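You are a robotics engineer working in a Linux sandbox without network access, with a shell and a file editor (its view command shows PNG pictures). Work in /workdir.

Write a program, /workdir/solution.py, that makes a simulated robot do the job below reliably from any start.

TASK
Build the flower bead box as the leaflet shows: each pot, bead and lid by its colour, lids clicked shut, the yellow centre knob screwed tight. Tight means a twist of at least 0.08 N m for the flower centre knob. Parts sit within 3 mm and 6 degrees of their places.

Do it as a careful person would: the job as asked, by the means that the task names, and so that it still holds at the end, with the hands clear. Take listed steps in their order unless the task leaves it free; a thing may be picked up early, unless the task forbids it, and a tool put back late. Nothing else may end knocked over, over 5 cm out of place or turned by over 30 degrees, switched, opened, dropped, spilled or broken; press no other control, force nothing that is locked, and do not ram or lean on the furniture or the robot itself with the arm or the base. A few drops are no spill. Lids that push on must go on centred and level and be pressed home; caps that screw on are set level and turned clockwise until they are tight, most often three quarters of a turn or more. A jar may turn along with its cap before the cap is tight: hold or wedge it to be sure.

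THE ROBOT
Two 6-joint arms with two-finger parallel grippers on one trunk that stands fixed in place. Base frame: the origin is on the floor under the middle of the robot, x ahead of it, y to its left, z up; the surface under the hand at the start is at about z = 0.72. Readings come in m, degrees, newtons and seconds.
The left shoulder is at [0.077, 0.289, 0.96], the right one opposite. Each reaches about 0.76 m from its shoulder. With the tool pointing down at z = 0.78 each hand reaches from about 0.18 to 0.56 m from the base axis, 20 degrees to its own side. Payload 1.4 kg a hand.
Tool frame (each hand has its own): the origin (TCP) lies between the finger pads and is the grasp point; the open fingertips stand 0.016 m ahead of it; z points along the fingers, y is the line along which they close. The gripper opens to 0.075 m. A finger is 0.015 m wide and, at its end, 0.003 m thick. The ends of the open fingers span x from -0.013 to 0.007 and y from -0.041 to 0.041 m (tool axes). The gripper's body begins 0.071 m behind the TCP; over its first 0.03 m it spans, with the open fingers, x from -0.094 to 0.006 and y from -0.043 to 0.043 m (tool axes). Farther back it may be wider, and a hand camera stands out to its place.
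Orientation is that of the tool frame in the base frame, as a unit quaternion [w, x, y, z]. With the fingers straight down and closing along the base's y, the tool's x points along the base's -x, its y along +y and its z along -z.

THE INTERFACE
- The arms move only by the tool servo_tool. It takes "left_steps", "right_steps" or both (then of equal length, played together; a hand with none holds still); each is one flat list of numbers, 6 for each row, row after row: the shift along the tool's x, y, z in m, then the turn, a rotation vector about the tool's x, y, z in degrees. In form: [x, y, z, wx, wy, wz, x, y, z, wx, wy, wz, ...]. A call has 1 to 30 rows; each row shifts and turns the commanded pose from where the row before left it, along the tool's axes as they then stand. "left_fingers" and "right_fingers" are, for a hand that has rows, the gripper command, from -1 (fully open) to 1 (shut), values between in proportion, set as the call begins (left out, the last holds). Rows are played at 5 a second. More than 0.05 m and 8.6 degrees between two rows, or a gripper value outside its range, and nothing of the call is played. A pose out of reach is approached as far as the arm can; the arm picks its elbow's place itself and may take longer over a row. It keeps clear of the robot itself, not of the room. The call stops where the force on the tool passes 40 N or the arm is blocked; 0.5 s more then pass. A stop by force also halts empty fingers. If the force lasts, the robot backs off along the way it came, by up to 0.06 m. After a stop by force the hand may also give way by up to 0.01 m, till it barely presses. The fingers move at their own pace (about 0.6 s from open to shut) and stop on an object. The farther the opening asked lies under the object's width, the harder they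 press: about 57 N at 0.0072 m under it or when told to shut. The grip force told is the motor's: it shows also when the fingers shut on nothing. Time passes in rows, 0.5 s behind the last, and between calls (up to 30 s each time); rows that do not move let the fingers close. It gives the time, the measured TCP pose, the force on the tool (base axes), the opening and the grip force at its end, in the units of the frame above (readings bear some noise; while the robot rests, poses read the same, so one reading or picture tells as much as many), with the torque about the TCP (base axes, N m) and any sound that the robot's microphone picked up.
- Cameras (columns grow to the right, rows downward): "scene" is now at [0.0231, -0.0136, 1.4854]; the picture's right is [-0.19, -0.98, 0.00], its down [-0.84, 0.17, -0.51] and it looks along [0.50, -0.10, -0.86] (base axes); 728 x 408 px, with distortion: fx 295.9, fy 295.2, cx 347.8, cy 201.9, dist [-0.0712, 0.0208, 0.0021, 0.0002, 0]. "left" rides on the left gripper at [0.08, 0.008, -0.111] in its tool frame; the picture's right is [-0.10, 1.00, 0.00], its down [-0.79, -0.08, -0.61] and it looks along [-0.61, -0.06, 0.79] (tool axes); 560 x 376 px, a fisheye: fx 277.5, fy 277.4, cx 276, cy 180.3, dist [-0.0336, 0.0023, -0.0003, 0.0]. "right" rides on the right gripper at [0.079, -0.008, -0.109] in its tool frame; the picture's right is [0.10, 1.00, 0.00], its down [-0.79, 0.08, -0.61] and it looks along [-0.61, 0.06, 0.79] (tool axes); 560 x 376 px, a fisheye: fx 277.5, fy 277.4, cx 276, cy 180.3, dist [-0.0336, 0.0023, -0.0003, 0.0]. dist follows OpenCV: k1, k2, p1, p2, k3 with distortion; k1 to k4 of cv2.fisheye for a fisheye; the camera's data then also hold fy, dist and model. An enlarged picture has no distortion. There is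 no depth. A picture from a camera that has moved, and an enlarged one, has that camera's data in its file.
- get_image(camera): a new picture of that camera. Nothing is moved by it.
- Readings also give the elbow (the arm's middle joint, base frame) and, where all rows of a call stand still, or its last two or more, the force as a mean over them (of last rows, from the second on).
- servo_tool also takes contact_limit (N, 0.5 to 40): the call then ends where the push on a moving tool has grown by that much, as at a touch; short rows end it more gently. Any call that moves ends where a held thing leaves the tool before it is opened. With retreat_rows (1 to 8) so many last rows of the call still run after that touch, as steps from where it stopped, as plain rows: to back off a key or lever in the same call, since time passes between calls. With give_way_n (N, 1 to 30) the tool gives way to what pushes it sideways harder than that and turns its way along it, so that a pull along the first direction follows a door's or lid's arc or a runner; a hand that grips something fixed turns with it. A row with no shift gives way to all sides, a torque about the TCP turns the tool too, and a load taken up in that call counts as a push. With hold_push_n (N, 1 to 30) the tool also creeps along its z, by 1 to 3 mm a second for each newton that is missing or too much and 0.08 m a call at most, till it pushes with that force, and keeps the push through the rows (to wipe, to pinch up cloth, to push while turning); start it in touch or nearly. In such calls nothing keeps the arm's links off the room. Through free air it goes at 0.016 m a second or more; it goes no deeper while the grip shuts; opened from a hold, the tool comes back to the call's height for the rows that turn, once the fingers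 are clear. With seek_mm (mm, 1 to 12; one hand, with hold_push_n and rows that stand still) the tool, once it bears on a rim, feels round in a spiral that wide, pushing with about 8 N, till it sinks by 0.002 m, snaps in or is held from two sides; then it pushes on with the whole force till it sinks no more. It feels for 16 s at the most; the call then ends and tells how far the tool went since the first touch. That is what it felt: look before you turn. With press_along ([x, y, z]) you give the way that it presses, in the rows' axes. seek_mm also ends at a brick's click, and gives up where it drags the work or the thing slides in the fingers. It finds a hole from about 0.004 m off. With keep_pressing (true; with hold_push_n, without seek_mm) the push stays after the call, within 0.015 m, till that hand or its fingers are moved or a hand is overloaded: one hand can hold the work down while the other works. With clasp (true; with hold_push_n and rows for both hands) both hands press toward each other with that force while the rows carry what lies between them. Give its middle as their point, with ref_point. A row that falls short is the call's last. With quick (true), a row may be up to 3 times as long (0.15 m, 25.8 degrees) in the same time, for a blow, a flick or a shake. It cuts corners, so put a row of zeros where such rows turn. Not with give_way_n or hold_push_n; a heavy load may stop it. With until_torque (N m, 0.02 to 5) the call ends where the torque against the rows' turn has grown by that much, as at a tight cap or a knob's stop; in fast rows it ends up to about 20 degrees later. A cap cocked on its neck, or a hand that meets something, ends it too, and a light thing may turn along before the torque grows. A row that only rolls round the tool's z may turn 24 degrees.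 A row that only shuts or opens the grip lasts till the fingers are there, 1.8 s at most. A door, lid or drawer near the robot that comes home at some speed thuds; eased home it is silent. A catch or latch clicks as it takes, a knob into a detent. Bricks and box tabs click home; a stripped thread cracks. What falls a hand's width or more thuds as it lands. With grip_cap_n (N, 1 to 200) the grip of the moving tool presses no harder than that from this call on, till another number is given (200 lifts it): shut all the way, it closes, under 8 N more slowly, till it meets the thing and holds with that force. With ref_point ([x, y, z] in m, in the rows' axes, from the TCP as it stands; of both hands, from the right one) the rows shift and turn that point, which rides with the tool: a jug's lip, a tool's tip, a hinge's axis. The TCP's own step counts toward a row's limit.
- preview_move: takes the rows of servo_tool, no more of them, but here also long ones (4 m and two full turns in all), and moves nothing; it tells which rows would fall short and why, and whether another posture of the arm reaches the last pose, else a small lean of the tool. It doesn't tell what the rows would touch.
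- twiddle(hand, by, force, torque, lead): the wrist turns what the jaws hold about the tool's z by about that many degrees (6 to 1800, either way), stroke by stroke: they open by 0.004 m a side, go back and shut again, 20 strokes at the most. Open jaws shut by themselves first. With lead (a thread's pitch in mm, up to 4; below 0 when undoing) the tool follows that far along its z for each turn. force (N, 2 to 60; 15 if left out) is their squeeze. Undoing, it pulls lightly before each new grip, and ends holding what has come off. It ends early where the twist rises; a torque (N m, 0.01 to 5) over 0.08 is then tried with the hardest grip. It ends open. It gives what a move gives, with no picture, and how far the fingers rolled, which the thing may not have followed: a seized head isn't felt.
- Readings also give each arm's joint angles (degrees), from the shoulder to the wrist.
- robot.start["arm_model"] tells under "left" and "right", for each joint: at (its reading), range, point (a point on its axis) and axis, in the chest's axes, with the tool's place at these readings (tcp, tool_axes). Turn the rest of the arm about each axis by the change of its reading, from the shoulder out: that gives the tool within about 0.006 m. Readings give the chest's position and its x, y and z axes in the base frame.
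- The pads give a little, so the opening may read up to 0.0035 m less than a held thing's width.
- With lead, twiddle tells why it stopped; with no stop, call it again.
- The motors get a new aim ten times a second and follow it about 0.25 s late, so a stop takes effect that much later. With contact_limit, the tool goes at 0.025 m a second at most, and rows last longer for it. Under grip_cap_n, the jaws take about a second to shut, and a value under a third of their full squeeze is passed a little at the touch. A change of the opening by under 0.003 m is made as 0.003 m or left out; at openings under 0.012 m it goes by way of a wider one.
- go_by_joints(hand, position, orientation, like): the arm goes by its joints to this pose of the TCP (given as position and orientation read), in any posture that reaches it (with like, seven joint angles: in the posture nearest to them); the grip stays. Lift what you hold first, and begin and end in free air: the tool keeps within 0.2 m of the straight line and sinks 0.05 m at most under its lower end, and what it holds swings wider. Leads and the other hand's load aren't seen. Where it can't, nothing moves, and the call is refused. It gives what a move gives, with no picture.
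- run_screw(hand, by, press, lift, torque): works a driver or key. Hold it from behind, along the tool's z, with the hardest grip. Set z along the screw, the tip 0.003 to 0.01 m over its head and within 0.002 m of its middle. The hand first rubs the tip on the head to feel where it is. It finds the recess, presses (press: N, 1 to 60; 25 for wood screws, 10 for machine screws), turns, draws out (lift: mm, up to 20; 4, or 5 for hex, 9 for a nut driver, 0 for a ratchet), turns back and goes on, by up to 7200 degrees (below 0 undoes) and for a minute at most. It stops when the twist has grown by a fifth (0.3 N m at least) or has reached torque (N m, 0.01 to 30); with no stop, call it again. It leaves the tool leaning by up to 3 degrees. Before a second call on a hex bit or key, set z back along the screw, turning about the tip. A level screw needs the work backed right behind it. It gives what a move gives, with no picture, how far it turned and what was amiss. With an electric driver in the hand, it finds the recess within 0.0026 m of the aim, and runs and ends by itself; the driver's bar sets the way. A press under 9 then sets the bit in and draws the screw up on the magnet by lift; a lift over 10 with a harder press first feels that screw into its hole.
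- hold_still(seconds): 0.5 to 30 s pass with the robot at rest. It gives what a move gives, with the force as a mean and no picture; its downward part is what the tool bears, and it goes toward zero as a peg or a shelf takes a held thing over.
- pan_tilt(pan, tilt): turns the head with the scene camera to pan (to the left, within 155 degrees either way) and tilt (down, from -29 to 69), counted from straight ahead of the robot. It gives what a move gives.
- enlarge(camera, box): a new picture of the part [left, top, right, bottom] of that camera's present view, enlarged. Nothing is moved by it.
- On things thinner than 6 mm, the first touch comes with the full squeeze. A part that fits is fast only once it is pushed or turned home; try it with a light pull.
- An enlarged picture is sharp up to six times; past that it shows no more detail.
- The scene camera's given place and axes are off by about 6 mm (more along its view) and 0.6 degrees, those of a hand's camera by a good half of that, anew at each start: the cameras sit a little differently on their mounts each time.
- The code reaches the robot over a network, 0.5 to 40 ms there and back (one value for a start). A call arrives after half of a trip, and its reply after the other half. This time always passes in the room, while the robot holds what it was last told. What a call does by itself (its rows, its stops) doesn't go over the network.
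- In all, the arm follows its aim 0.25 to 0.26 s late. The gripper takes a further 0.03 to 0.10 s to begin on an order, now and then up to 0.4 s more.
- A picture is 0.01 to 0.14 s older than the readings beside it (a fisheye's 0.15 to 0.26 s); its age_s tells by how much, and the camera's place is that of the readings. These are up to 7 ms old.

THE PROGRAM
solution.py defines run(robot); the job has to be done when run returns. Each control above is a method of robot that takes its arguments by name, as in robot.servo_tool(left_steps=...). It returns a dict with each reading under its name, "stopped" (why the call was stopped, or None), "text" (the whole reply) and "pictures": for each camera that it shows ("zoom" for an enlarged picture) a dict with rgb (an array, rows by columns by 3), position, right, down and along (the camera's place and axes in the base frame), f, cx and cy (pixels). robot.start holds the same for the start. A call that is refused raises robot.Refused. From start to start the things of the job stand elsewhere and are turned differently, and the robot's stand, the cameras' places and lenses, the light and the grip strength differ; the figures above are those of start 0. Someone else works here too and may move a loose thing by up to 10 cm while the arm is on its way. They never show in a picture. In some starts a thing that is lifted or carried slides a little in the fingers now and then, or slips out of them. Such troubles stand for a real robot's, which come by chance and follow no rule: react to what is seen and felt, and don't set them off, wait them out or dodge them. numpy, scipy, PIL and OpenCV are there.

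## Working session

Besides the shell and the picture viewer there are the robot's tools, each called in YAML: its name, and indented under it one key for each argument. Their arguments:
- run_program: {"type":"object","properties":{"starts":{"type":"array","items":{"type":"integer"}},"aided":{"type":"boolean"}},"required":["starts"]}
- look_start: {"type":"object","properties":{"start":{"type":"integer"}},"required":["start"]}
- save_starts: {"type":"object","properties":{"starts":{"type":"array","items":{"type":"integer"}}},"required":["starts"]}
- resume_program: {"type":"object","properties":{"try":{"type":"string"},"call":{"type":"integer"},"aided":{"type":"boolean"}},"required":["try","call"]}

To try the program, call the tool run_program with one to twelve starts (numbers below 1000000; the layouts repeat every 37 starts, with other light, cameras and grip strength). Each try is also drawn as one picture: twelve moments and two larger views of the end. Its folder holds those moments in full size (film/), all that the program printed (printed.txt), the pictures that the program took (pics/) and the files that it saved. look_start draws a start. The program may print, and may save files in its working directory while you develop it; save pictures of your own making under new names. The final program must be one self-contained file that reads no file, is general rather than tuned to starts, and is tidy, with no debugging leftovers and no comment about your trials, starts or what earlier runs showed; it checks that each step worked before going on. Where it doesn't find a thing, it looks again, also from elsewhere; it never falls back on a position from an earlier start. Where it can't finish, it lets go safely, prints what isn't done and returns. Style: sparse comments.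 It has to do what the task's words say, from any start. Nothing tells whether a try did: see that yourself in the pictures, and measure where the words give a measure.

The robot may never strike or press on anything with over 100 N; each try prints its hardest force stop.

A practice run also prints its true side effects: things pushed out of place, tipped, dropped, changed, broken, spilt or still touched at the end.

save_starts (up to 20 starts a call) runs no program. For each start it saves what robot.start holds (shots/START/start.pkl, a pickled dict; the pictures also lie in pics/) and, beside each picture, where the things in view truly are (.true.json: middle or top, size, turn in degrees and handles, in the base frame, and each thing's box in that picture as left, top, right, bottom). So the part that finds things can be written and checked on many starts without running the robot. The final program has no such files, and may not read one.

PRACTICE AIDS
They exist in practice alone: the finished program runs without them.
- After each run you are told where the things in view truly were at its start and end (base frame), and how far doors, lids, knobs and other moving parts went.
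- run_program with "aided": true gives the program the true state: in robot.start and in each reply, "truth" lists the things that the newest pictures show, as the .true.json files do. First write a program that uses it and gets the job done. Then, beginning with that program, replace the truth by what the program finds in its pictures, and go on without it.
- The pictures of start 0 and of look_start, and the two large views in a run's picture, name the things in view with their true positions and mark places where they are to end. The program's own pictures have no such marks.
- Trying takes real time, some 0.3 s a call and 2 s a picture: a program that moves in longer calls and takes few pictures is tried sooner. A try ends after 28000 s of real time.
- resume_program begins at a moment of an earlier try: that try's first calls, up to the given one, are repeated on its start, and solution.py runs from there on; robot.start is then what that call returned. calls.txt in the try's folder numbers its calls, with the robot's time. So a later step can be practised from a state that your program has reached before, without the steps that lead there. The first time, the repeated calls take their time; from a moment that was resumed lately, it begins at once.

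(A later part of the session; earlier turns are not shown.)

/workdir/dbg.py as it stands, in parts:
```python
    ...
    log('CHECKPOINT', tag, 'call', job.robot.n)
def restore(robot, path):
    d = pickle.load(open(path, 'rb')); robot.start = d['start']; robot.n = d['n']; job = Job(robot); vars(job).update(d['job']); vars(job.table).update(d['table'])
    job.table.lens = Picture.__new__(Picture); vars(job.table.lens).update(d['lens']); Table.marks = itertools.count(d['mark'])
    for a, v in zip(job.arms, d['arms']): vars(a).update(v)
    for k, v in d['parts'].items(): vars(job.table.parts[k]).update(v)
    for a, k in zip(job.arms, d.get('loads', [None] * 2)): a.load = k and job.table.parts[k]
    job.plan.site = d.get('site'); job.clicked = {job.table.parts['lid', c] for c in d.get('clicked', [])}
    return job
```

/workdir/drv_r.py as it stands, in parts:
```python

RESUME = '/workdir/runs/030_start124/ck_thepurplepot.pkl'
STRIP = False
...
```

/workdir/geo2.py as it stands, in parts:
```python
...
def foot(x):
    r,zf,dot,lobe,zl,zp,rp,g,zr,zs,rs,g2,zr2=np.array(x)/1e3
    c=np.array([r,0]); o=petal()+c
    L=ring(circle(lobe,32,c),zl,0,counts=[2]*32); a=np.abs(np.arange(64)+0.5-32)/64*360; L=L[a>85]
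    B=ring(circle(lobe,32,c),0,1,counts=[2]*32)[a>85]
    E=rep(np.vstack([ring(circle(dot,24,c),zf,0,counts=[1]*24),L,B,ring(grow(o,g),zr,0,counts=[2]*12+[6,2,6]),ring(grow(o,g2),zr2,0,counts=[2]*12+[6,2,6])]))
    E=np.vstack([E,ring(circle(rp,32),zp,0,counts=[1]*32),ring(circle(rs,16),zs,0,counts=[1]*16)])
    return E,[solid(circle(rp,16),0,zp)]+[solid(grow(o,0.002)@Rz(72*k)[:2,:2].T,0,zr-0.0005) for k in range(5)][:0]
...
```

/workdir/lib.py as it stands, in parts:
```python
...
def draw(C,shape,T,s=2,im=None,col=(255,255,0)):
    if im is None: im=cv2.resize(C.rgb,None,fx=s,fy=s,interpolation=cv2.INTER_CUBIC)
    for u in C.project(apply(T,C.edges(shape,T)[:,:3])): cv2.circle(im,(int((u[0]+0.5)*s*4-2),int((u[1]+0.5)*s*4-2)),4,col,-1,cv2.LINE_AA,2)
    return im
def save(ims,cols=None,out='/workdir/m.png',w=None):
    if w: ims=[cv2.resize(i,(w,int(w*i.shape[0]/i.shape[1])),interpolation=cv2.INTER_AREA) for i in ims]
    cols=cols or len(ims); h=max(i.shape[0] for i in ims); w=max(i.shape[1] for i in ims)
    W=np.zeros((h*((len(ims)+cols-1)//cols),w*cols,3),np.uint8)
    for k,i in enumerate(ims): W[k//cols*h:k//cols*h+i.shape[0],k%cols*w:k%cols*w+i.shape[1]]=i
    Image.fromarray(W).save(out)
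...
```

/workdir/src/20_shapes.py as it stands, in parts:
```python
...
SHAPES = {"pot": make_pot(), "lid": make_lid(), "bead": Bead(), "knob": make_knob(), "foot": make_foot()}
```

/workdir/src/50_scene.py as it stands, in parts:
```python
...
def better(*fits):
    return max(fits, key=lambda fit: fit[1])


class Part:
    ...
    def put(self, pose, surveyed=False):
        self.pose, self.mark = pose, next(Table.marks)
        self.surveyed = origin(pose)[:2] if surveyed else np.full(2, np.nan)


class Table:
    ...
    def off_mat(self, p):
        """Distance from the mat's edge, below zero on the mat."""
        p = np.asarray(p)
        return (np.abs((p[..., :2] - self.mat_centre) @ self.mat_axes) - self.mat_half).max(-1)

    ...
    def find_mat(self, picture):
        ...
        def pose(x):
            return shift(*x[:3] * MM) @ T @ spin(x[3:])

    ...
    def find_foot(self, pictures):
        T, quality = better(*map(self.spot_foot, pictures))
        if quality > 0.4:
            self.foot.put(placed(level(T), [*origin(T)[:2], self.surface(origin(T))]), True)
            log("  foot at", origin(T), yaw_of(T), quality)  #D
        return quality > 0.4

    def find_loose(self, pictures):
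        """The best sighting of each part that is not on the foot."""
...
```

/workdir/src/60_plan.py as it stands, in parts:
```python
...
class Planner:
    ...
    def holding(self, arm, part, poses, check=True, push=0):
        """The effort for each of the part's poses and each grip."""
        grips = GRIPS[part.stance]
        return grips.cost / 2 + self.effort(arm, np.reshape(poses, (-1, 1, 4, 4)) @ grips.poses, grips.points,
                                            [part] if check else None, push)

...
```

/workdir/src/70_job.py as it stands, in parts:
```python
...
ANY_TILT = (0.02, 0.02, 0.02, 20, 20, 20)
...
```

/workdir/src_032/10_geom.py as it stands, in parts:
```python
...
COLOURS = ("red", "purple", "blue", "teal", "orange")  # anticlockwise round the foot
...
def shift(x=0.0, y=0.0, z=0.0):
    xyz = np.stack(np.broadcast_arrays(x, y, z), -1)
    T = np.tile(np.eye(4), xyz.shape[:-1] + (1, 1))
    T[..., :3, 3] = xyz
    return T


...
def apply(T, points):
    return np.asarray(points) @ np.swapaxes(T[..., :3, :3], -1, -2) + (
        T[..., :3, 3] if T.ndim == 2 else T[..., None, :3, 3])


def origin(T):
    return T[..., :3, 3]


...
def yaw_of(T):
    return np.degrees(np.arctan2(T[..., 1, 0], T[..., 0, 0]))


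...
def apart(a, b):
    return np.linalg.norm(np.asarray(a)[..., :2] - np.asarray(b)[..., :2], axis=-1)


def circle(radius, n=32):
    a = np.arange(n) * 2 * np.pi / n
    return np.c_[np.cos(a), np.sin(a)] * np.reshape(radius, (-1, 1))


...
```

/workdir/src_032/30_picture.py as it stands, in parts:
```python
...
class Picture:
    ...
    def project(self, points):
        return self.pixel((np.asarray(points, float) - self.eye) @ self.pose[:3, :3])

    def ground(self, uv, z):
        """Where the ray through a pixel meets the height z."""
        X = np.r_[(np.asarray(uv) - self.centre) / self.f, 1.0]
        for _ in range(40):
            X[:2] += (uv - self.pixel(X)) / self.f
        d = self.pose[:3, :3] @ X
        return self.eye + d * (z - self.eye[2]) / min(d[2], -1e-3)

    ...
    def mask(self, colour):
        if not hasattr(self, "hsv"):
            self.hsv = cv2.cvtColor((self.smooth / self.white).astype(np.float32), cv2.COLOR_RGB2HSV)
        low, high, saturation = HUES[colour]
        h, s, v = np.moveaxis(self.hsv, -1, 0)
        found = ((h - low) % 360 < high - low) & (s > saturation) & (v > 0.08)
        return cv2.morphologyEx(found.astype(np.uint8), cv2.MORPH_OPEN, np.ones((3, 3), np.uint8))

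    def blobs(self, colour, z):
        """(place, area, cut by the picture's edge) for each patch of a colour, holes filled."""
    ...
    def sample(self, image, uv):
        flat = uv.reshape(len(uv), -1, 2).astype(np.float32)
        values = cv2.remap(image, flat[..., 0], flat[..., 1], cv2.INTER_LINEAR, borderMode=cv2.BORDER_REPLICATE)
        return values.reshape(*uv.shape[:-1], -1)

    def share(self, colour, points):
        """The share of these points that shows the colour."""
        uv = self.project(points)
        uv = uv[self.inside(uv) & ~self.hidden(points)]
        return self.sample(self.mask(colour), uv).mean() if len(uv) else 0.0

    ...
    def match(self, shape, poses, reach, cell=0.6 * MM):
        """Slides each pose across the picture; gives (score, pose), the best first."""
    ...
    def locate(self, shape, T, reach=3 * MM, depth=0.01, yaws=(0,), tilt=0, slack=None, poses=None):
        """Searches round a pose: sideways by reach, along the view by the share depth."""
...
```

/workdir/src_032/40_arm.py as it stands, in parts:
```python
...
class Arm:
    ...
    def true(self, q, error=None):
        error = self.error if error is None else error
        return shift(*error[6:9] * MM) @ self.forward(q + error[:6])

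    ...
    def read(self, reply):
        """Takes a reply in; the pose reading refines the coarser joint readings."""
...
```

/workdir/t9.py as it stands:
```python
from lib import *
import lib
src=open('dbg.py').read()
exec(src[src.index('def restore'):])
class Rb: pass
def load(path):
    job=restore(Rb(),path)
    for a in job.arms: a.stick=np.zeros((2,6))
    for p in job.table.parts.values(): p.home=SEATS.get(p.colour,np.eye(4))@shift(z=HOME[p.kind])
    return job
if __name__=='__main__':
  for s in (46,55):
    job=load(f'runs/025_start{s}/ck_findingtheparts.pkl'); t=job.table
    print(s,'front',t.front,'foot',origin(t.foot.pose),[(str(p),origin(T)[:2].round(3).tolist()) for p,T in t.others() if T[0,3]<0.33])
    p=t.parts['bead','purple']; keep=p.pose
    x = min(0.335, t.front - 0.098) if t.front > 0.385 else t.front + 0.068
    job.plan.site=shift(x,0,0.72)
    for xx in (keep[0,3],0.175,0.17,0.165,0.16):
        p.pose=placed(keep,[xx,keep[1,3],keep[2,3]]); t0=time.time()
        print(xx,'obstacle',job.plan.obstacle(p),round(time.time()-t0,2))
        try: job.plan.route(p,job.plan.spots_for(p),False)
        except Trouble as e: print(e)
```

```bash
cd /workdir && cat > t16.py <<'EOF'
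from lib import *
import json,lib
lib.log=lambda *a:None
def pic(run,name):
    d=json.load(open(f'runs/{run}/pics/{name}.json')); d['rgb']=np.array(Image.open(f'runs/{run}/pics/{name}.png').convert('RGB')); return d
src=open('dbg.py').read()
exec(src[src.index('def restore'):])
lib.show=lambda *a:None
class Rb: pass
def offline(run,names):
    job=restore(Rb(),'runs/030_start124/ck_thepurplepot.pkl'); t=job.table
    for a in job.arms: a.stick=np.zeros((2,6)); a.error=np.zeros(12)
    for p in t.parts.values(): p.pose=p.fitted=None
    t.lens=Picture(pic(run,[f[:-5] for f in sorted(os.listdir(f'runs/{run}/pics')) if f.endswith('scene.json')][1])); t.find_mat(t.lens)
    return job,[Picture(pic(run,n+'_zoom'),t.lens.white) for n in names]
if __name__=='__main__':
    job,P=offline('032_start22',[str(n) for n in range(501,507)]); t=job.table
    print(t.front,t.back,t.mat_centre,t.mat_axes)
    for c in COLOURS: t.parts['pot',c].fitted=t.parts['pot',c].home
    t.parts['bead','red'].fitted=t.parts['bead','red'].home
    t.find_foot(P); print(origin(t.foot.pose))
    for p,T in t.find_loose(P).items(): p.put(T); print(p,origin(T),t.off_mat(origin(T)))
    p=t.parts['bead','purple']
    print([job.plan.holding(a,p,p.frame).min() for a in job.arms])
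    save([P[2].rgb,P[5].rgb],1)
EOF
python3 t16.py
```

```text
0.3972143489645312 0.7389232423378636 [0.5681 0.0659] [[ 0.9999 -0.0112]
 [ 0.0112  0.9999]]
[ 0.2979 -0.0013  0.72  ]
red lid [ 0.4314 -0.1611  0.7263] -0.031644816445949575
purple lid [ 0.4485 -0.2434  0.726 ] -0.04786357212667071
teal bead [ 0.331  -0.1651  0.7282] 0.0687890253519611
orange bead [ 0.4607 -0.0888  0.7342] -0.06171404290633423
purple bead [0.3982 0.272  0.7282] -0.003315579912662042
blue bead [0.3578 0.1305 0.7282] 0.038667693801442554
blue lid [ 0.5371 -0.1724  0.7259] -0.13719626885378375
teal lid [ 0.5363 -0.0874  0.7257] -0.13738010514237795
orange lid [ 0.533  -0.2675  0.7262] -0.11204140411043251
yellow knob [ 0.4626 -0.3502  0.7261] -0.030145474238223113
[np.float64(inf), np.float64(inf)]
```

```bash
cd /workdir && cat > t17.py <<'EOF'
from t16 import *
def before_holds(run):
    calls=[l.split() for l in open(f'runs/{run}/calls.txt')]
    looks=[c for c in calls if c[3] in('enlarge','get_image')]
    names=sorted(f[:-5] for f in os.listdir(f'runs/{run}/pics') if f.endswith('.json') and not f.startswith('000'))
    names.sort(key=lambda n:int(n.split('_')[0]))
    assert len(names)==len(looks),(len(names),len(looks))
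    out=[]
    for c in calls:
        if c[3]=='hold_still':
            k=max(i for i,l in enumerate(looks) if int(l[0])<int(c[0])); out.append((c[0],c[1],names[k],names[k+1:k+7]))
    return out
if __name__=='__main__':
    ims=[]
    for run in ('032_start24','032_start30','032_start29'):
        for c,t,n,sv in before_holds(run):
            print(run,c,t,n,sv); ims.append(pic(run,n)['rgb'])
    save(ims,5,w=300)
EOF
python3 t17.py
```

```text
032_start24 542 767.6 592_zoom ['599_zoom', '600_zoom', '601_zoom', '602_zoom', '603_zoom', '604_zoom']
032_start24 561 790.8 612_zoom ['618_zoom', '619_zoom', '620_zoom', '621_zoom', '622_zoom', '623_zoom']
032_start24 579 812.7 630_zoom ['637_zoom', '638_zoom', '639_zoom', '640_zoom', '641_zoom', '642_zoom']
032_start30 175 252.4 204_zoom ['211_zoom', '212_zoom', '213_zoom', '214_zoom', '215_zoom', '216_zoom']
032_start30 192 275.1 222_zoom ['229_zoom', '230_zoom', '231_zoom', '232_zoom', '233_zoom', '234_zoom']
032_start30 209 298.7 241_zoom ['248_zoom', '249_zoom', '250_zoom', '251_zoom', '252_zoom', '253_zoom']
032_start30 226 321.4 259_zoom ['266_zoom', '267_zoom', '268_zoom', '269_zoom', '270_zoom', '271_zoom']
032_start30 243 344.4 278_zoom ['284_zoom', '285_zoom', '286_zoom', '287_zoom', '288_zoom', '289_zoom']
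032_start30 510 700.3 558_zoom ['564_zoom', '565_zoom', '566_zoom', '567_zoom', '568_zoom', '569_zoom']
032_start29 489 683.6 536_zoom ['542_zoom', '543_zoom', '544_zoom', '545_zoom', '546_zoom', '547_zoom']
```

View /workdir/m.png

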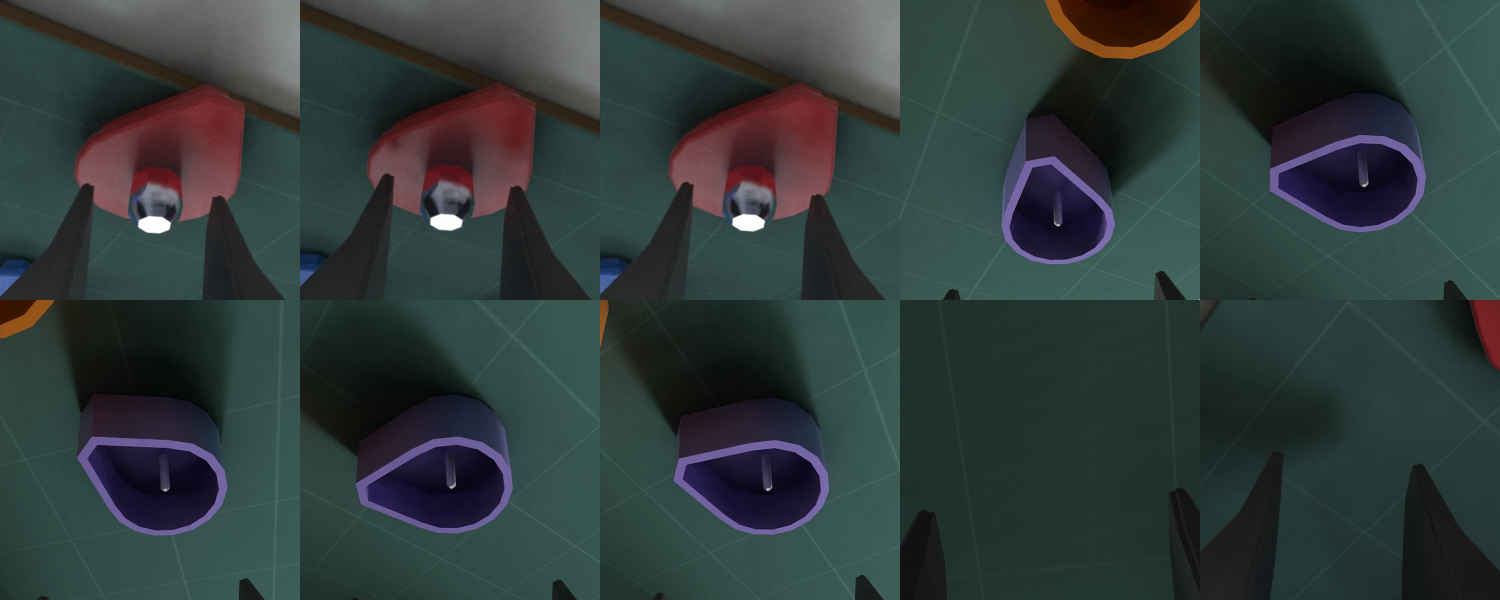

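```bash
cd /workdir && cat > t18.py <<'EOF'
from t17 import *
ims=[]
for run,hand,n,kind,col in [('032_start24','right','592_zoom','lid','red'),('032_start24','right','612_zoom','lid','red')]+[('032_start30','left',n+'_zoom','pot','purple') for n in ('204','222','241','278')]:
    fs=sorted([f[:-5] for f in os.listdir(f'runs/{run}/pics') if f.endswith(hand+'.json')])
    W=Picture(pic(run,fs[1])).white
    C=Picture(pic(run,n),W); sh=SHAPES[kind]
    m=C.mask(col); ys,xs=np.nonzero(m)
    best=(None,0)
    for z in (0.716,0.726,0.736):
        g=C.ground(C.size/2,z+0.012); T=shift(g[0],g[1],z)
        best=better(best,C.locate(sh,T,0.02,0.04,range(0,360,9),slack=ANY_TILT))
    T,q=best
    uv=C.project(apply(T,sh.skin)); hsv=C.sample(C.hsv,uv)
    print(run,n,'white',W,'q',round(q,2),'share',C.share(col,apply(T,sh.skin)).round(2),'hsv pct',np.percentile(hsv,[10,50,90],axis=0).round(2).tolist())
    im=draw(C,sh,T,1)
    for u in uv: cv2.circle(im,tuple(int(a) for a in u),3,(0,255,0),-1)
    ims+=[im,np.dstack([m*255]*3)]
save(ims,6,w=260)
EOF
python3 t18.py
```

```text
032_start24 592_zoom white [117.8267 122.7688 122.6456] q 0.93 share 0.13 hsv pct [[281.35, 0.25, 0.94], [354.37, 0.38, 1.08], [356.92, 0.58, 1.2]]
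032_start24 612_zoom white [117.8267 122.7688 122.6456] q 0.93 share 0.2 hsv pct [[278.11, 0.22, 0.42], [354.65, 0.34, 0.92], [357.28, 0.61, 1.06]]
032_start30 204_zoom white [149.867  149.2097 141.5392] q 0.38 share 0.87 hsv pct [[250.86, 0.35, 0.24], [251.64, 0.57, 0.34], [262.67, 0.69, 1.12]]
032_start30 222_zoom white [149.867  149.2097 141.5392] q 1.0 share 0.9 hsv pct [[248.82, 0.41, 0.24], [251.53, 0.61, 0.36], [252.53, 0.72, 0.53]]
032_start30 241_zoom white [149.867  149.2097 141.5392] q 1.0 share 0.93 hsv pct [[250.01, 0.38, 0.24], [251.58, 0.63, 0.35], [254.57, 0.73, 0.42]]
032_start30 278_zoom white [149.867  149.2097 141.5392] q 1.0 share 0.9 hsv pct [[249.93, 0.41, 0.23], [251.27, 0.62, 0.37], [254.57, 0.71, 0.55]]
```

View /workdir/m.png

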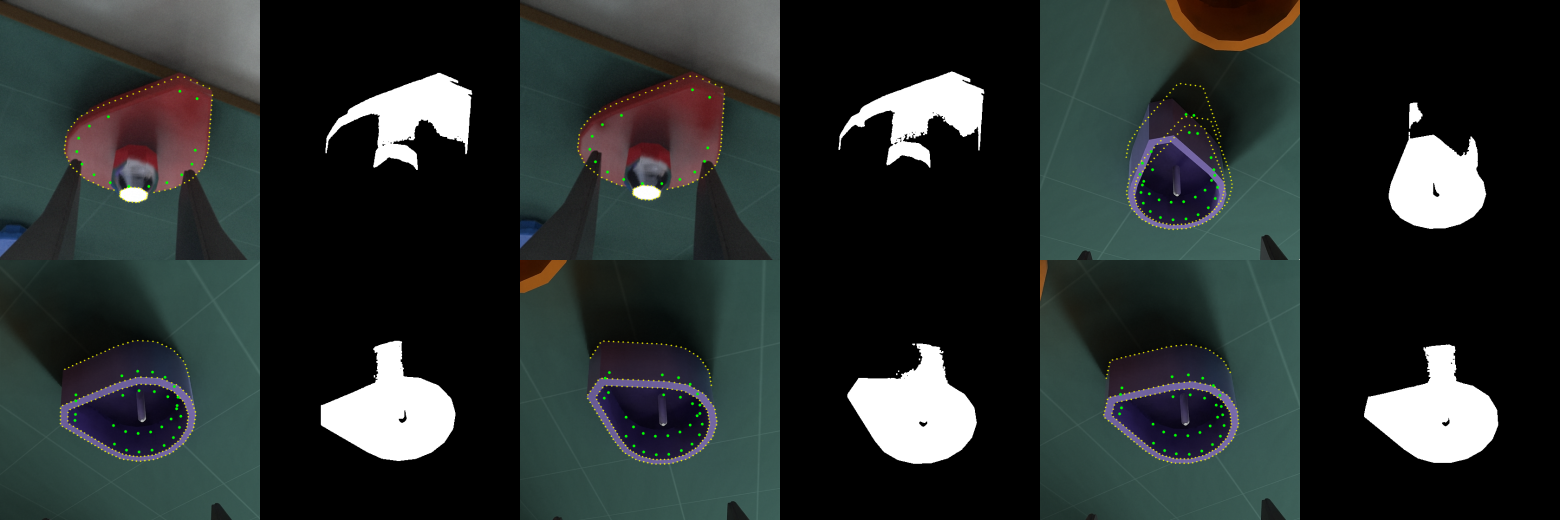

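```bash
cd /workdir && cat > t19.py <<'EOF'
from t17 import *
ims=[]
for c,tt,n,sv in before_holds('032_start30')[:5]:
    job,P=offline('032_start30',[s[:-5] for s in sv]); t=job.table
    t.parts['pot','red'].fitted=t.parts['pot','red'].home
    t.find_foot(P)
    seen=[]
    lib.show=lambda tag,C,T,q: seen.append((tag,C,T,q))
    f=t.find_loose(P); T=f[t.parts['pot','purple']]
    print(origin(T),yaw_of(T).round(),[(s[0],round(s[3],2),origin(s[2]).round(3).tolist(),yaw_of(s[2]).round()) for s in seen if 'purple' in s[0]])
    for tag,C,T,q in seen:
        if tag=='purple pot' and T[1,3]>0:
            u=C.project(origin(T)).astype(int); im=draw(C,SHAPES['pot'],T,3); x,y=u*3
            ims.append(im[max(y-200,0):y+200,max(x-200,0):x+200])
save(ims,5)
EOF
python3 t19.py
```

```text
Traceback (most recent call last):
  File "/workdir/t19.py", line 9, in <module>
    f=t.find_loose(P); T=f[t.parts['pot','purple']]
                         ~^^^^^^^^^^^^^^^^^^^^^^^^^
KeyError: <lib.Part object at 0x7f2535763230>
```

View /workdir/m.png

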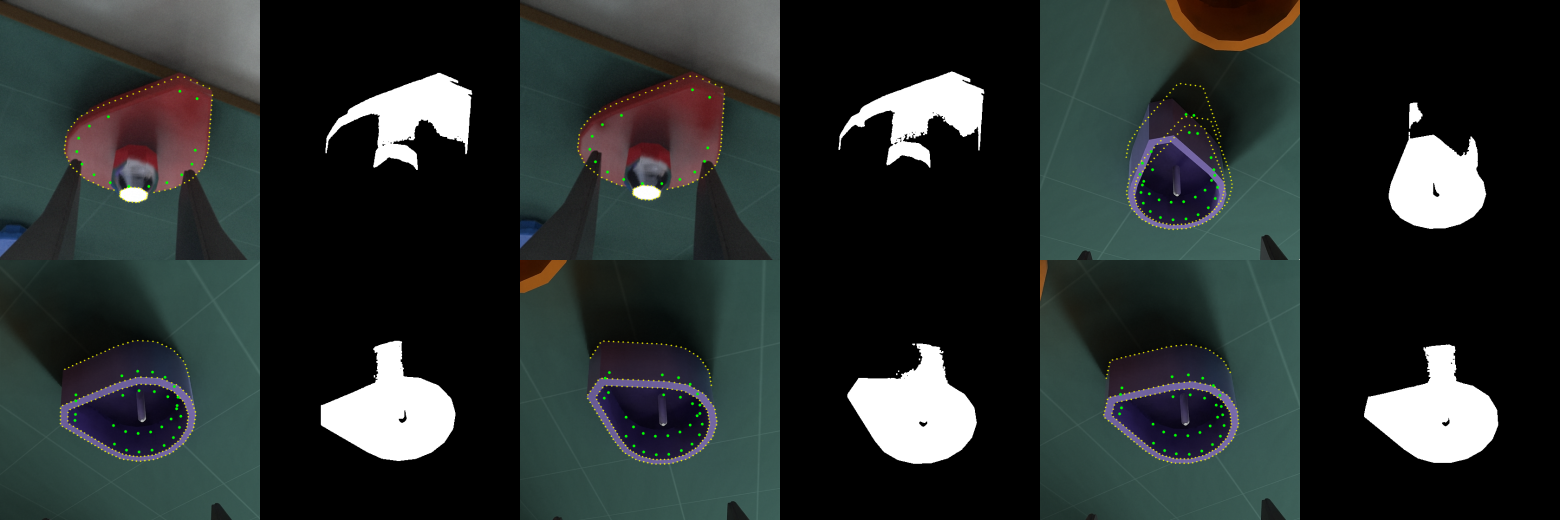

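```bash
cd /workdir && cat > t19.py <<'EOF'
from t17 import *
ims=[]
for c,tt,n,sv in before_holds('032_start30')[:5]:
    job,P=offline('032_start30',[s[:-5] for s in sv]); t=job.table
    t.parts['pot','red'].fitted=t.parts['pot','red'].home
    t.find_foot(P)
    seen=[]
    lib.show=lambda tag,C,T,q: seen.append((tag,C,T,q))
    f=t.find_loose(P); T=f.get(t.parts['pot','purple'])
    print(T is not None and (origin(T),yaw_of(T).round()),[(s[0],round(s[3],2),origin(s[2]).round(3).tolist(),yaw_of(s[2]).round()) for s in seen if 'purple' in s[0]])
    print([[(p.round(3).tolist(),round(a*1e4,1),cut) for p,a,cut in C.blobs('purple',0.735) if a>1e-4] for C in P])
    if not ims: ims=[P[5].rgb,np.dstack([P[5].mask('purple')*255]*3),P[2].rgb]
save(ims,1)
EOF
python3 t19.py
```

```text
False [('purple pot', np.float64(0.49), [0.487, -0.295, 0.726], np.float64(-18.0)), ('purple lid', np.float64(0.93), [0.498, -0.302, 0.726], np.float64(-19.0)), ('purple pot', np.float64(0.49), [0.49, -0.295, 0.726], np.float64(35.0)), ('purple lid', np.float64(0.95), [0.497, -0.302, 0.726], np.float64(-19.0)), ('purple pot', np.float64(0.84), [0.578, 0.33, 0.726], np.float64(40.0)), ('purple lid', np.float64(0.91), [0.59, 0.337, 0.726], np.float64(40.0))]
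[[([0.491, -0.299, 0.735], np.float64(17.7), False)], [([0.349, 0.164, 0.735], np.float64(2.8), False), ([0.391, 0.002, 0.735], np.float64(3.5), False), ([0.493, -0.287, 0.735], np.float64(5.6), True)], [([0.349, 0.164, 0.735], np.float64(2.7), False)], [([0.491, -0.299, 0.735], np.float64(17.9), False)], [], [([0.58, 0.332, 0.735], np.float64(20.4), False)]]
False [('purple pot', np.float64(0.51), [0.489, -0.297, 0.726], np.float64(-2.0)), ('purple lid', np.float64(0.95), [0.498, -0.302, 0.726], np.float64(-18.0)), ('purple pot', np.float64(0.47), [0.487, -0.294, 0.726], np.float64(-20.0)), ('purple lid', np.float64(0.95), [0.497, -0.302, 0.726], np.float64(-18.0)), ('purple pot', np.float64(0.86), [0.578, 0.33, 0.726], np.float64(40.0)), ('purple lid', np.float64(0.89), [0.59, 0.337, 0.726], np.float64(40.0))]
[[([0.491, -0.299, 0.735], np.float64(17.7), False)], [([0.349, 0.164, 0.735], np.float64(2.8), False), ([0.391, 0.002, 0.735], np.float64(3.5), False), ([0.493, -0.287, 0.735], np.float64(5.6), True)], [([0.349, 0.164, 0.735], np.float64(2.8), False)], [([0.491, -0.299, 0.735], np.float64(17.9), False)], [], [([0.58, 0.332, 0.735], np.float64(20.6), False)]]
False [('purple pot', np.float64(0.47), [0.49, -0.295, 0.726], np.float64(34.0)), ('purple lid', np.float64(0.96), [0.498, -0.302, 0.726], np.float64(-18.0)), ('purple pot', np.float64(0.49), [0.487, -0.294, 0.726], np.float64(-20.0)), ('purple lid', np.float64(0.93), [0.497, -0.302, 0.726], np.float64(-18.0)), ('purple pot', np.float64(0.85), [0.578, 0.33, 0.726], np.float64(39.0)), ('purple lid', np.float64(0.87), [0.59, 0.337, 0.726], np.float64(40.0))]
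[[([0.491, -0.299, 0.735], np.float64(17.8), False)], [([0.349, 0.164, 0.735], np.float64(2.8), False), ([0.391, 0.002, 0.735], np.float64(3.5), False), ([0.493, -0.287, 0.735], np.float64(5.6), True)], [([0.349, 0.164, 0.735], np.float64(2.8), False)], [([0.491, -0.299, 0.735], np.float64(17.9), False)], [], [([0.58, 0.332, 0.735], np.float64(20.4), False)]]
False [('purple pot', np.float64(0.49), [0.49, -0.294, 0.726], np.float64(35.0)), ('purple lid', np.float64(0.95), [0.498, -0.302, 0.726], np.float64(-18.0)), ('purple pot', np.float64(0.46), [0.488, -0.297, 0.726], np.float64(2.0)), ('purple lid', np.float64(0.96), [0.497, -0.302, 0.726], np.float64(-19.0)), ('purple pot', np.float64(0.83), [0.578, 0.33, 0.726], np.float64(40.0)), ('purple lid', np.float64(0.86), [0.59, 0.337, 0.726], np.float64(40.0))]
[[([0.491, -0.299, 0.735], np.float64(17.9), False)], [([0.349, 0.164, 0.735], np.float64(2.8), False), ([0.391, 0.002, 0.735], np.float64(3.5), False), ([0.493, -0.287, 0.735], np.float64(5.6), True)], [([0.349, 0.164, 0.735], np.float64(2.8), False)], [([0.491, -0.299, 0.735], np.float64(17.8), False)], [], [([0.579, 0.332, 0.735], np.float64(20.7), False)]]
(array([0.5779, 0.3301, 0.7256]), np.float64(39.0)) [('purple pot', np.float64(0.52), [0.484, -0.296, 0.726], np.float64(-173.0)), ('purple lid', np.float64(0.97), [0.498, -0.302, 0.726], np.float64(-19.0)), ('purple pot', np.float64(0.51), [0.486, -0.294, 0.726], np.float64(-12.0)), ('purple lid', np.float64(0.95), [0.497, -0.302, 0.726], np.float64(-18.0)), ('purple pot', np.float64(0.86), [0.578, 0.33, 0.726], np.float64(39.0)), ('purple lid', np.float64(0.85), [0.59, 0.337, 0.726], np.float64(40.0))]
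[[([0.491, -0.299, 0.735], np.float64(17.7), False)], [([0.349, 0.164, 0.735], np.float64(2.8), False), ([0.391, 0.002, 0.735], np.float64(3.5), False), ([0.493, -0.287, 0.735], np.float64(5.6), True)], [([0.349, 0.164, 0.735], np.float64(2.8), False)], [([0.491, -0.299, 0.735], np.float64(17.8), False)], [], [([0.58, 0.332, 0.735], np.float64(20.5), False)]]
```

View /workdir/m.png

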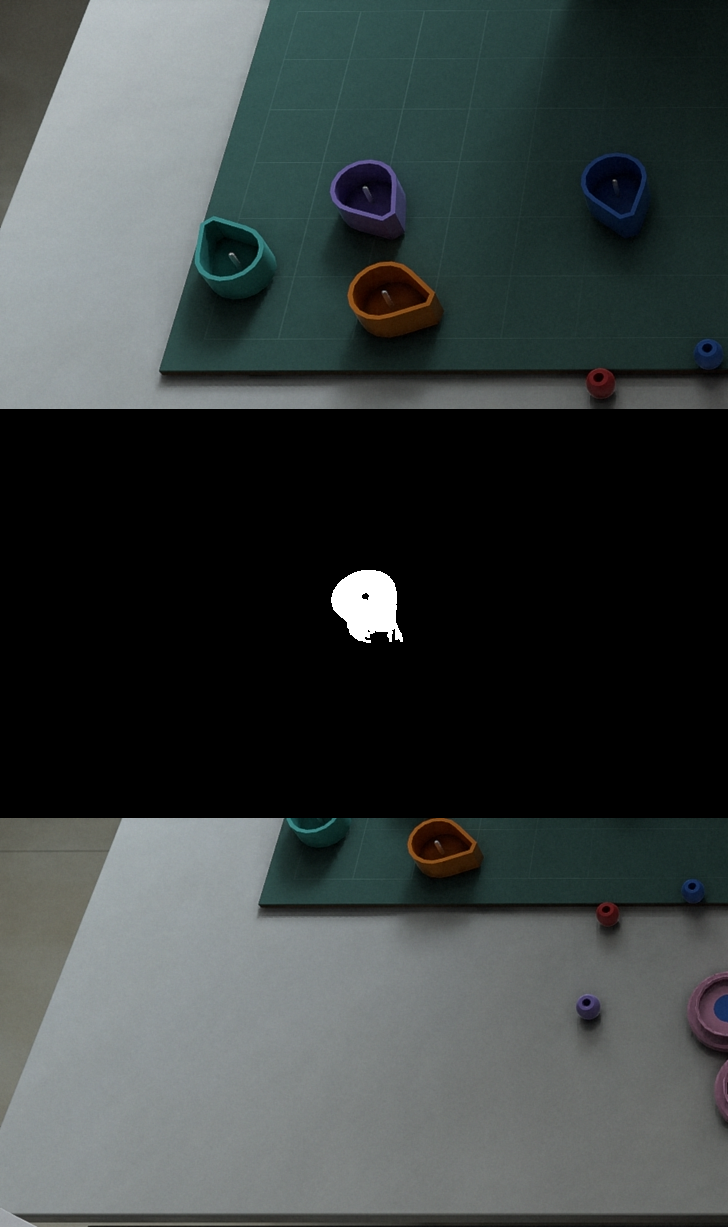

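```bash
cd /workdir && sed -n 175,193p runs/032_start30/calls.txt | tr '\n' ';'; echo; cat > t20.py <<'EOF'
import glob,re,numpy as np
pairs=[]
for f in glob.glob('runs/0[23]*/log.txt'):
    L=[re.match(r'\d+ +see (\w+) (pot|lid) p(\d+) q ([\d.]+) \[ *(\S+) +(\S+)',l) for l in open(f)]
    for a,b in zip(L,L[1:]):
        if a and b and a[2]=='pot' and b[2]=='lid' and a[3]==b[3] and a[1]==b[1]:
            pairs.append((float(a[4]),float(b[4]),float(a[5]),float(a[6]),a[1],f.split('/')[1],a[3]))
P=np.array([p[:4] for p in pairs]); lid=P[:,3]<0
print(len(P))
for name,m in(('right side (lids)',lid),('left side (pots)',~lid)):
    print(name,m.sum(),'pot q',np.percentile(P[m,0],[0,1,50,99,100]),'lid q',np.percentile(P[m,1],[0,1,50,99,100]),'lid-pot',np.percentile(P[m,1]-P[m,0],[0,0.1,1,50,99,100]).round(2))
for p in pairs:
    if -0.25<p[0]-p[1]<0.12 and max(p[:2])>0.55: print(p)
EOF
python3 t20.py | head -70
```

```text
175 252.4 s hold_still;176 253.3 s servo_tool;177 255.6 s servo_tool;178 256.3 s go_by_joints;179 260.3 s servo_tool;180 260.3 s enlarge;181 260.3 s enlarge;182 260.3 s enlarge;183 260.3 s enlarge;184 260.4 s enlarge;185 260.4 s enlarge;186 263.4 s go_by_joints;187 267.4 s servo_tool;188 267.4 s get_image;189 268.8 s go_by_joints;190 272.5 s servo_tool;191 272.5 s enlarge;192 275.1 s hold_still;193 276.5 s servo_tool;
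3947
right side (lids) 3852 pot q [0.17    0.41751 0.52    0.72998 0.875  ] lid q [0.    0.845 0.971 1.    1.   ] lid-pot [-0.17  0.03  0.16  0.44  0.55  0.61]
left side (pots) 95 pot q [0.    0.    0.771 0.898 0.898] lid q [0.      0.      0.796   0.97274 1.     ] lid-pot [-0.71 -0.68 -0.42  0.    0.46  0.5 ]
(0.765, 0.755, 512.8, -177.7, 'blue', '030_start126', '7')
(0.706, 0.909, 532.0, -404.8, 'orange', '023_start0', '19')
(0.707, 0.932, 378.1, -431.1, 'purple', '025_start56', '19')
(0.836, 0.907, 534.6, 144.9, 'blue', '025_start52', '19')
(0.609, 0.707, 431.9, 187.6, 'orange', '028_start45', '7')
(0.741, 0.94, 535.9, -377.9, 'orange', '028_start45', '19')
(0.824, 0.878, 488.4, -187.8, 'teal', '025_start38', '7')
(0.623, 0.777, 355.7, -346.0, 'purple', '025_start38', '19')
(0.873, 0.838, 478.3, 122.7, 'blue', '025_start38', '19')
(0.764, 0.94, 385.9, -187.2, 'red', '028_start42', '7')
(0.785, 0.908, 468.4, -197.7, 'blue', '028_start42', '7')
(0.57, 0.573, 379.0, 307.4, 'orange', '028_start42', '7')
(0.87, 0.898, 482.3, 182.4, 'blue', '028_start42', '20')
(0.84, 0.84, 436.2, 447.9, 'teal', '030_start113', '7')
(0.863, 0.898, 499.1, 189.5, 'purple', '030_start130', '19')
(0.713, 0.883, 374.2, -430.2, 'purple', '030_start130', '19')
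(0.646, 0.825, 461.5, -369.5, 'blue', '030_start130', '19')
(0.791, 0.777, 412.1, 149.3, 'orange', '030_start130', '19')
(0.716, 0.909, 451.1, -457.8, 'orange', '030_start130', '19')
(0.701, 0.932, 352.2, -145.2, 'red', '025_start55', '7')
(0.725, 0.889, 451.5, 169.9, 'blue', '025_start55', '7')
(0.771, 0.898, 439.2, -204.2, 'blue', '025_start55', '7')
(0.754, 0.942, 446.8, -124.9, 'teal', '025_start55', '7')
(0.605, 0.734, 382.4, 323.8, 'orange', '025_start55', '7')
(0.723, 0.971, 353.1, -158.4, 'red', '028_start92', '7')
(0.669, 0.757, 435.8, 156.8, 'blue', '028_start92', '7')
(0.806, 0.908, 442.4, -218.6, 'blue', '028_start92', '7')
(0.595, 0.553, 383.9, 323.4, 'orange', '028_start92', '7')
(0.874, 0.909, 458.3, 175.8, 'blue', '028_start92', '20')
(0.766, 0.879, 512.6, -159.9, 'blue', '025_start39', '7')
(0.663, 0.612, 442.2, 347.1, 'orange', '025_start39', '7')
(0.75, 0.763, 499.8, 294.7, 'purple', '021_start15', '13')
(0.754, 0.881, 384.4, -183.6, 'red', '030_start116', '7')
(0.775, 0.908, 466.6, -194.3, 'blue', '030_start116', '7')
(0.862, 0.833, 391.0, 445.2, 'teal', '030_start116', '7')
(0.599, 0.612, 375.3, 310.2, 'orange', '030_start116', '7')
(0.897, 0.929, 481.4, 187.0, 'blue', '030_start116', '20')
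(0.843, 0.898, 481.4, 202.8, 'purple', '030_start120', '19')
(0.691, 0.913, 398.6, -413.7, 'purple', '030_start120', '19')
(0.668, 0.786, 481.9, -350.0, 'blue', '030_start120', '19')
(0.865, 0.918, 486.9, -445.0, 'orange', '030_start120', '19')
(0.729, 0.929, 490.1, -449.9, 'orange', '021_start9', '13')
(0.606, 0.845, 452.5, -390.8, 'purple', '030_start111', '19')
(0.576, 0.758, 536.4, -421.9, 'orange', '030_start111', '19')
(0.896, 0.808, 458.8, 187.5, 'orange', '030_start111', '19')
(0.892, 0.845, 538.4, 301.6, 'purple', '023_start7', '6')
(0.898, 0.816, 432.1, 324.0, 'teal', '023_start7', '6')
(0.747, 0.748, 435.7, 364.7, 'teal', '023_start7', '7')
(0.892, 0.854, 538.4, 301.6, 'purple', '023_start7', '18')
(0.898, 0.854, 432.1, 324.0, 'teal', '023_start7', '18')
(0.731, 0.949, 512.0, -412.1, 'orange', '023_start7', '19')
(0.892, 0.845, 538.4, 301.6, 'purple', '023_start7', '30')
(0.882, 0.835, 432.1, 324.0, 'teal', '023_start7', '30')
(0.892, 0.845, 538.4, 301.6, 'purple', '023_start7', '44')
(0.887, 0.845, 432.1, 324.0, 'teal', '023_start7', '44')
(0.892, 0.825, 538.4, 301.6, 'purple', '023_start7', '53')
(0.882, 0.825, 432.1, 324.0, 'teal', '023_start7', '53')
(0.892, 0.854, 538.4, 301.6, 'purple', '023_start7', '62')
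(0.887, 0.835, 432.1, 324.0, 'teal', '023_start7', '62')
(0.745, 0.762, 485.9, 388.6, 'teal', '025_start51', '7')
(0.739, 0.951, 438.2, -379.1, 'purple', '028_start77', '19')
(0.706, 0.909, 520.7, -405.5, 'orange', '028_start77', '19')
(0.864, 0.913, 471.6, 384.4, 'purple', '025_start53', '7')
(0.766, 0.909, 484.8, -168.3, 'blue', '025_start53', '7')
(0.765, 0.8, 485.8, -65.6, 'teal', '025_start53', '21')
(0.698, 0.909, 487.7, -175.0, 'blue', '023_start16', '7')
(0.822, 0.825, 393.3, 351.4, 'orange', '023_start16', '7')Exception ignored on flushing sys.stdout:
BrokenPipeError: [Errno 32] Broken pipe
```

```bash
cd /workdir && cat > t20.py <<'EOF'
import glob,re,numpy as np,pickle,functools
@functools.cache
def scene(d,n): return 'hand' not in pickle.load(open(f'runs/{d}/p{int(n):03d}.pkl','rb'))
pairs=[]
for f in glob.glob('runs/0[23]*/log.txt'):
    L=[re.match(r'\d+ +see (\w+) (pot|lid) p(\d+) q ([\d.]+) \[ *(\S+) +(\S+)',l) for l in open(f)]
    for a,b in zip(L,L[1:]):
        if a and b and a[2]=='pot' and b[2]=='lid' and a[3]==b[3] and a[1]==b[1] and scene(f.split('/')[1],a[3]):
            pairs.append((float(a[4]),float(b[4]),float(a[5]),float(a[6]),a[1],f.split('/')[1],a[3]))
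P=np.array([p[:4] for p in pairs]); lid=P[:,3]<0
for name,m in(('right side (lids)',lid),('left side (pots)',~lid)):
    print(name,m.sum(),'pot q',np.percentile(P[m,0],[0,1,50,99,100]),'lid q',np.percentile(P[m,1],[0,1,50,99,100]),'lid-pot',np.percentile(P[m,1]-P[m,0],[0,0.1,1,50,99,100]).round(2))
print([p for p in pairs if p[3]<0 and p[1]-p[0]<0.27][:20])
print([p for p in pairs if p[3]>0 and p[1]-p[0]>-0.02][:30])
EOF
python3 t20.py
```

```text
right side (lids) 3715 pot q [0.362   0.41714 0.516   0.63258 0.685  ] lid q [0.796 0.854 0.971 1.    1.   ] lid-pot [0.22 0.26 0.3  0.44 0.55 0.61]
left side (pots) 16 pot q [0.442  0.4534 0.8895 0.898  0.898 ] lid q [0.816   0.81735 0.845   0.971   0.971  ] lid-pot [-0.08 -0.08 -0.08 -0.05  0.49  0.5 ]
[(0.59, 0.854, 303.5, -428.1, 'teal', '025_start53', '52'), (0.602, 0.864, 454.0, -387.4, 'purple', '023_start3', '4'), (0.573, 0.796, 395.5, -350.1, 'blue', '023_start6', '182'), (0.569, 0.806, 395.4, -205.1, 'teal', '023_start6', '207'), (0.569, 0.825, 405.2, -354.1, 'red', '028_start46', '2'), (0.569, 0.835, 405.4, -354.3, 'red', '028_start46', '50'), (0.58, 0.845, 405.4, -354.3, 'red', '028_start46', '117')]
[(0.527, 0.932, 245.9, 3.0, 'purple', '028_start42', '169'), (0.518, 0.971, 245.8, 1.4, 'purple', '030_start122', '182'), (0.533, 0.971, 247.9, 1.1, 'purple', '030_start122', '183'), (0.442, 0.942, 247.6, 3.5, 'orange', '028_start85', '206')]
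```

```bash
cd /workdir && cat > t21.py <<'EOF'
from t9 import *
import json
E=[]
for f in sorted(glob.glob('runs/0[23]*/ck_findingtheparts.pkl')):
    try: job=load(f)
    except Exception as e: continue
    t=job.table; s=int(f.split('start')[1].split('/')[0])%37
    if s>19: continue
    tr={}
    for g in glob.glob(f'shots/{s}/pics/*.true.json'):
        for x in json.load(open(g)): tr[x['name'],tuple(x['centre'])]=x
    B=np.array([c for n,c in tr if 'bead' in n and 'box' not in n]); foot=[c for n,c in tr if 'foot' in n][0]
    front=foot[0]-0.12
    for c in COLOURS:
        p=t.parts['bead',c]
        if p.pose is None: continue
        b=B[apart(B,origin(p.pose)).argmin()]
        if apart(b,origin(p.pose))<0.025 and abs(b[0]-front)<0.06: E.append((t.off_mat(origin(p.pose))*1e3,(front-b[0])*1e3,p.pose[2,3],b[2],s))
E=np.array(E); d=E[:,0]-E[:,1]; print(len(E),np.percentile(d,[0,5,50,95,100]).round(1))
print(E[np.abs(E[:,1])<13].round(4))
EOF
python3 t21.py | head -60
```

```text
Traceback (most recent call last):
  File "/workdir/t21.py", line 11, in <module>
    for x in json.load(open(g)): tr[x['name'],tuple(x['centre'])]=x
                                    ~^^^^^^^^
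TypeError: string indices must be integers, not 'str'
```

```bash
cd /workdir && sed -i "s/for x in json.load(open(g)): /for x in json.load(open(g))['things']: /" t21.py && python3 t21.py | head -70
```

```text
189 [ -4.3  -2.6  -0.6   1.5 119.1]
[[ 10.6795  12.       0.7282   0.729    0.    ]
 [ 10.7002  12.       0.7282   0.729   15.    ]
 [ -7.1023  -8.       0.7342   0.734    6.    ]
 [ -6.1745  -4.       0.7342   0.734    9.    ]
 [ 10.741   12.       0.7282   0.729    0.    ]
 [ -3.9019  -1.       0.7342   0.734   10.    ]
 [ -4.1616  -3.       0.7342   0.734   11.    ]
 [ -3.8727  -3.       0.7342   0.734   12.    ]
 [ -4.5451  -5.       0.7342   0.734    4.    ]
 [ -3.1762  -3.       0.7342   0.734    4.    ]
 [ -4.7392  -4.       0.7342   0.734    5.    ]
 [-11.4596 -12.       0.7342   0.734    5.    ]
 [ -8.1294  -8.       0.7342   0.734    6.    ]
 [-10.1572 -10.       0.7342   0.734    8.    ]
 [ -5.7593  -4.       0.7342   0.734    5.    ]
 [-12.474  -12.       0.7342   0.734    5.    ]
 [-11.0748 -10.       0.7342   0.734    8.    ]
 [ -4.701   -4.       0.7342   0.734    9.    ]
 [  9.9621  12.       0.7282   0.729   15.    ]
 [ -7.0614  -5.       0.7342   0.734   17.    ]
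 [ -1.0795   0.       0.7342   0.734   18.    ]
 [ -1.205    0.       0.7342   0.734   19.    ]
 [ -4.1388  -3.       0.7342   0.734   19.    ]
 [ -6.3439  -4.       0.7342   0.734    5.    ]
 [-14.107  -12.       0.7342   0.734    5.    ]
 [-11.4769 -10.       0.7342   0.734    8.    ]
 [ -5.6913  -4.       0.7342   0.734    9.    ]
 [ -1.0539   0.       0.7342   0.734   18.    ]
 [ -8.4787  -8.       0.7342   0.734    6.    ]
 [ -6.6586  -4.       0.7342   0.734    9.    ]
 [ -1.6938  -1.       0.7342   0.734   10.    ]
 [ -2.9936  -3.       0.7342   0.734   11.    ]
 [ -0.6102   0.       0.7342   0.734   18.    ]
 [ 11.8205  12.       0.7282   0.729    0.    ]
 [ -5.3696  -4.       0.7342   0.734    5.    ]
 [-11.2897 -12.       0.7342   0.734    5.    ]
 [ -4.2429  -4.       0.7342   0.734    9.    ]
 [ -2.7232  -3.       0.7342   0.734   11.    ]
 [ -5.4134  -3.       0.7342   0.734   12.    ]
 [  9.4511  12.       0.7282   0.729   15.    ]
 [ -5.5663  -5.       0.7342   0.734   17.    ]
 [ -1.9995   0.       0.7342   0.734   18.    ]
 [ -1.3547   0.       0.7342   0.734   19.    ]
 [ -5.2005  -3.       0.7342   0.734   19.    ]]
```

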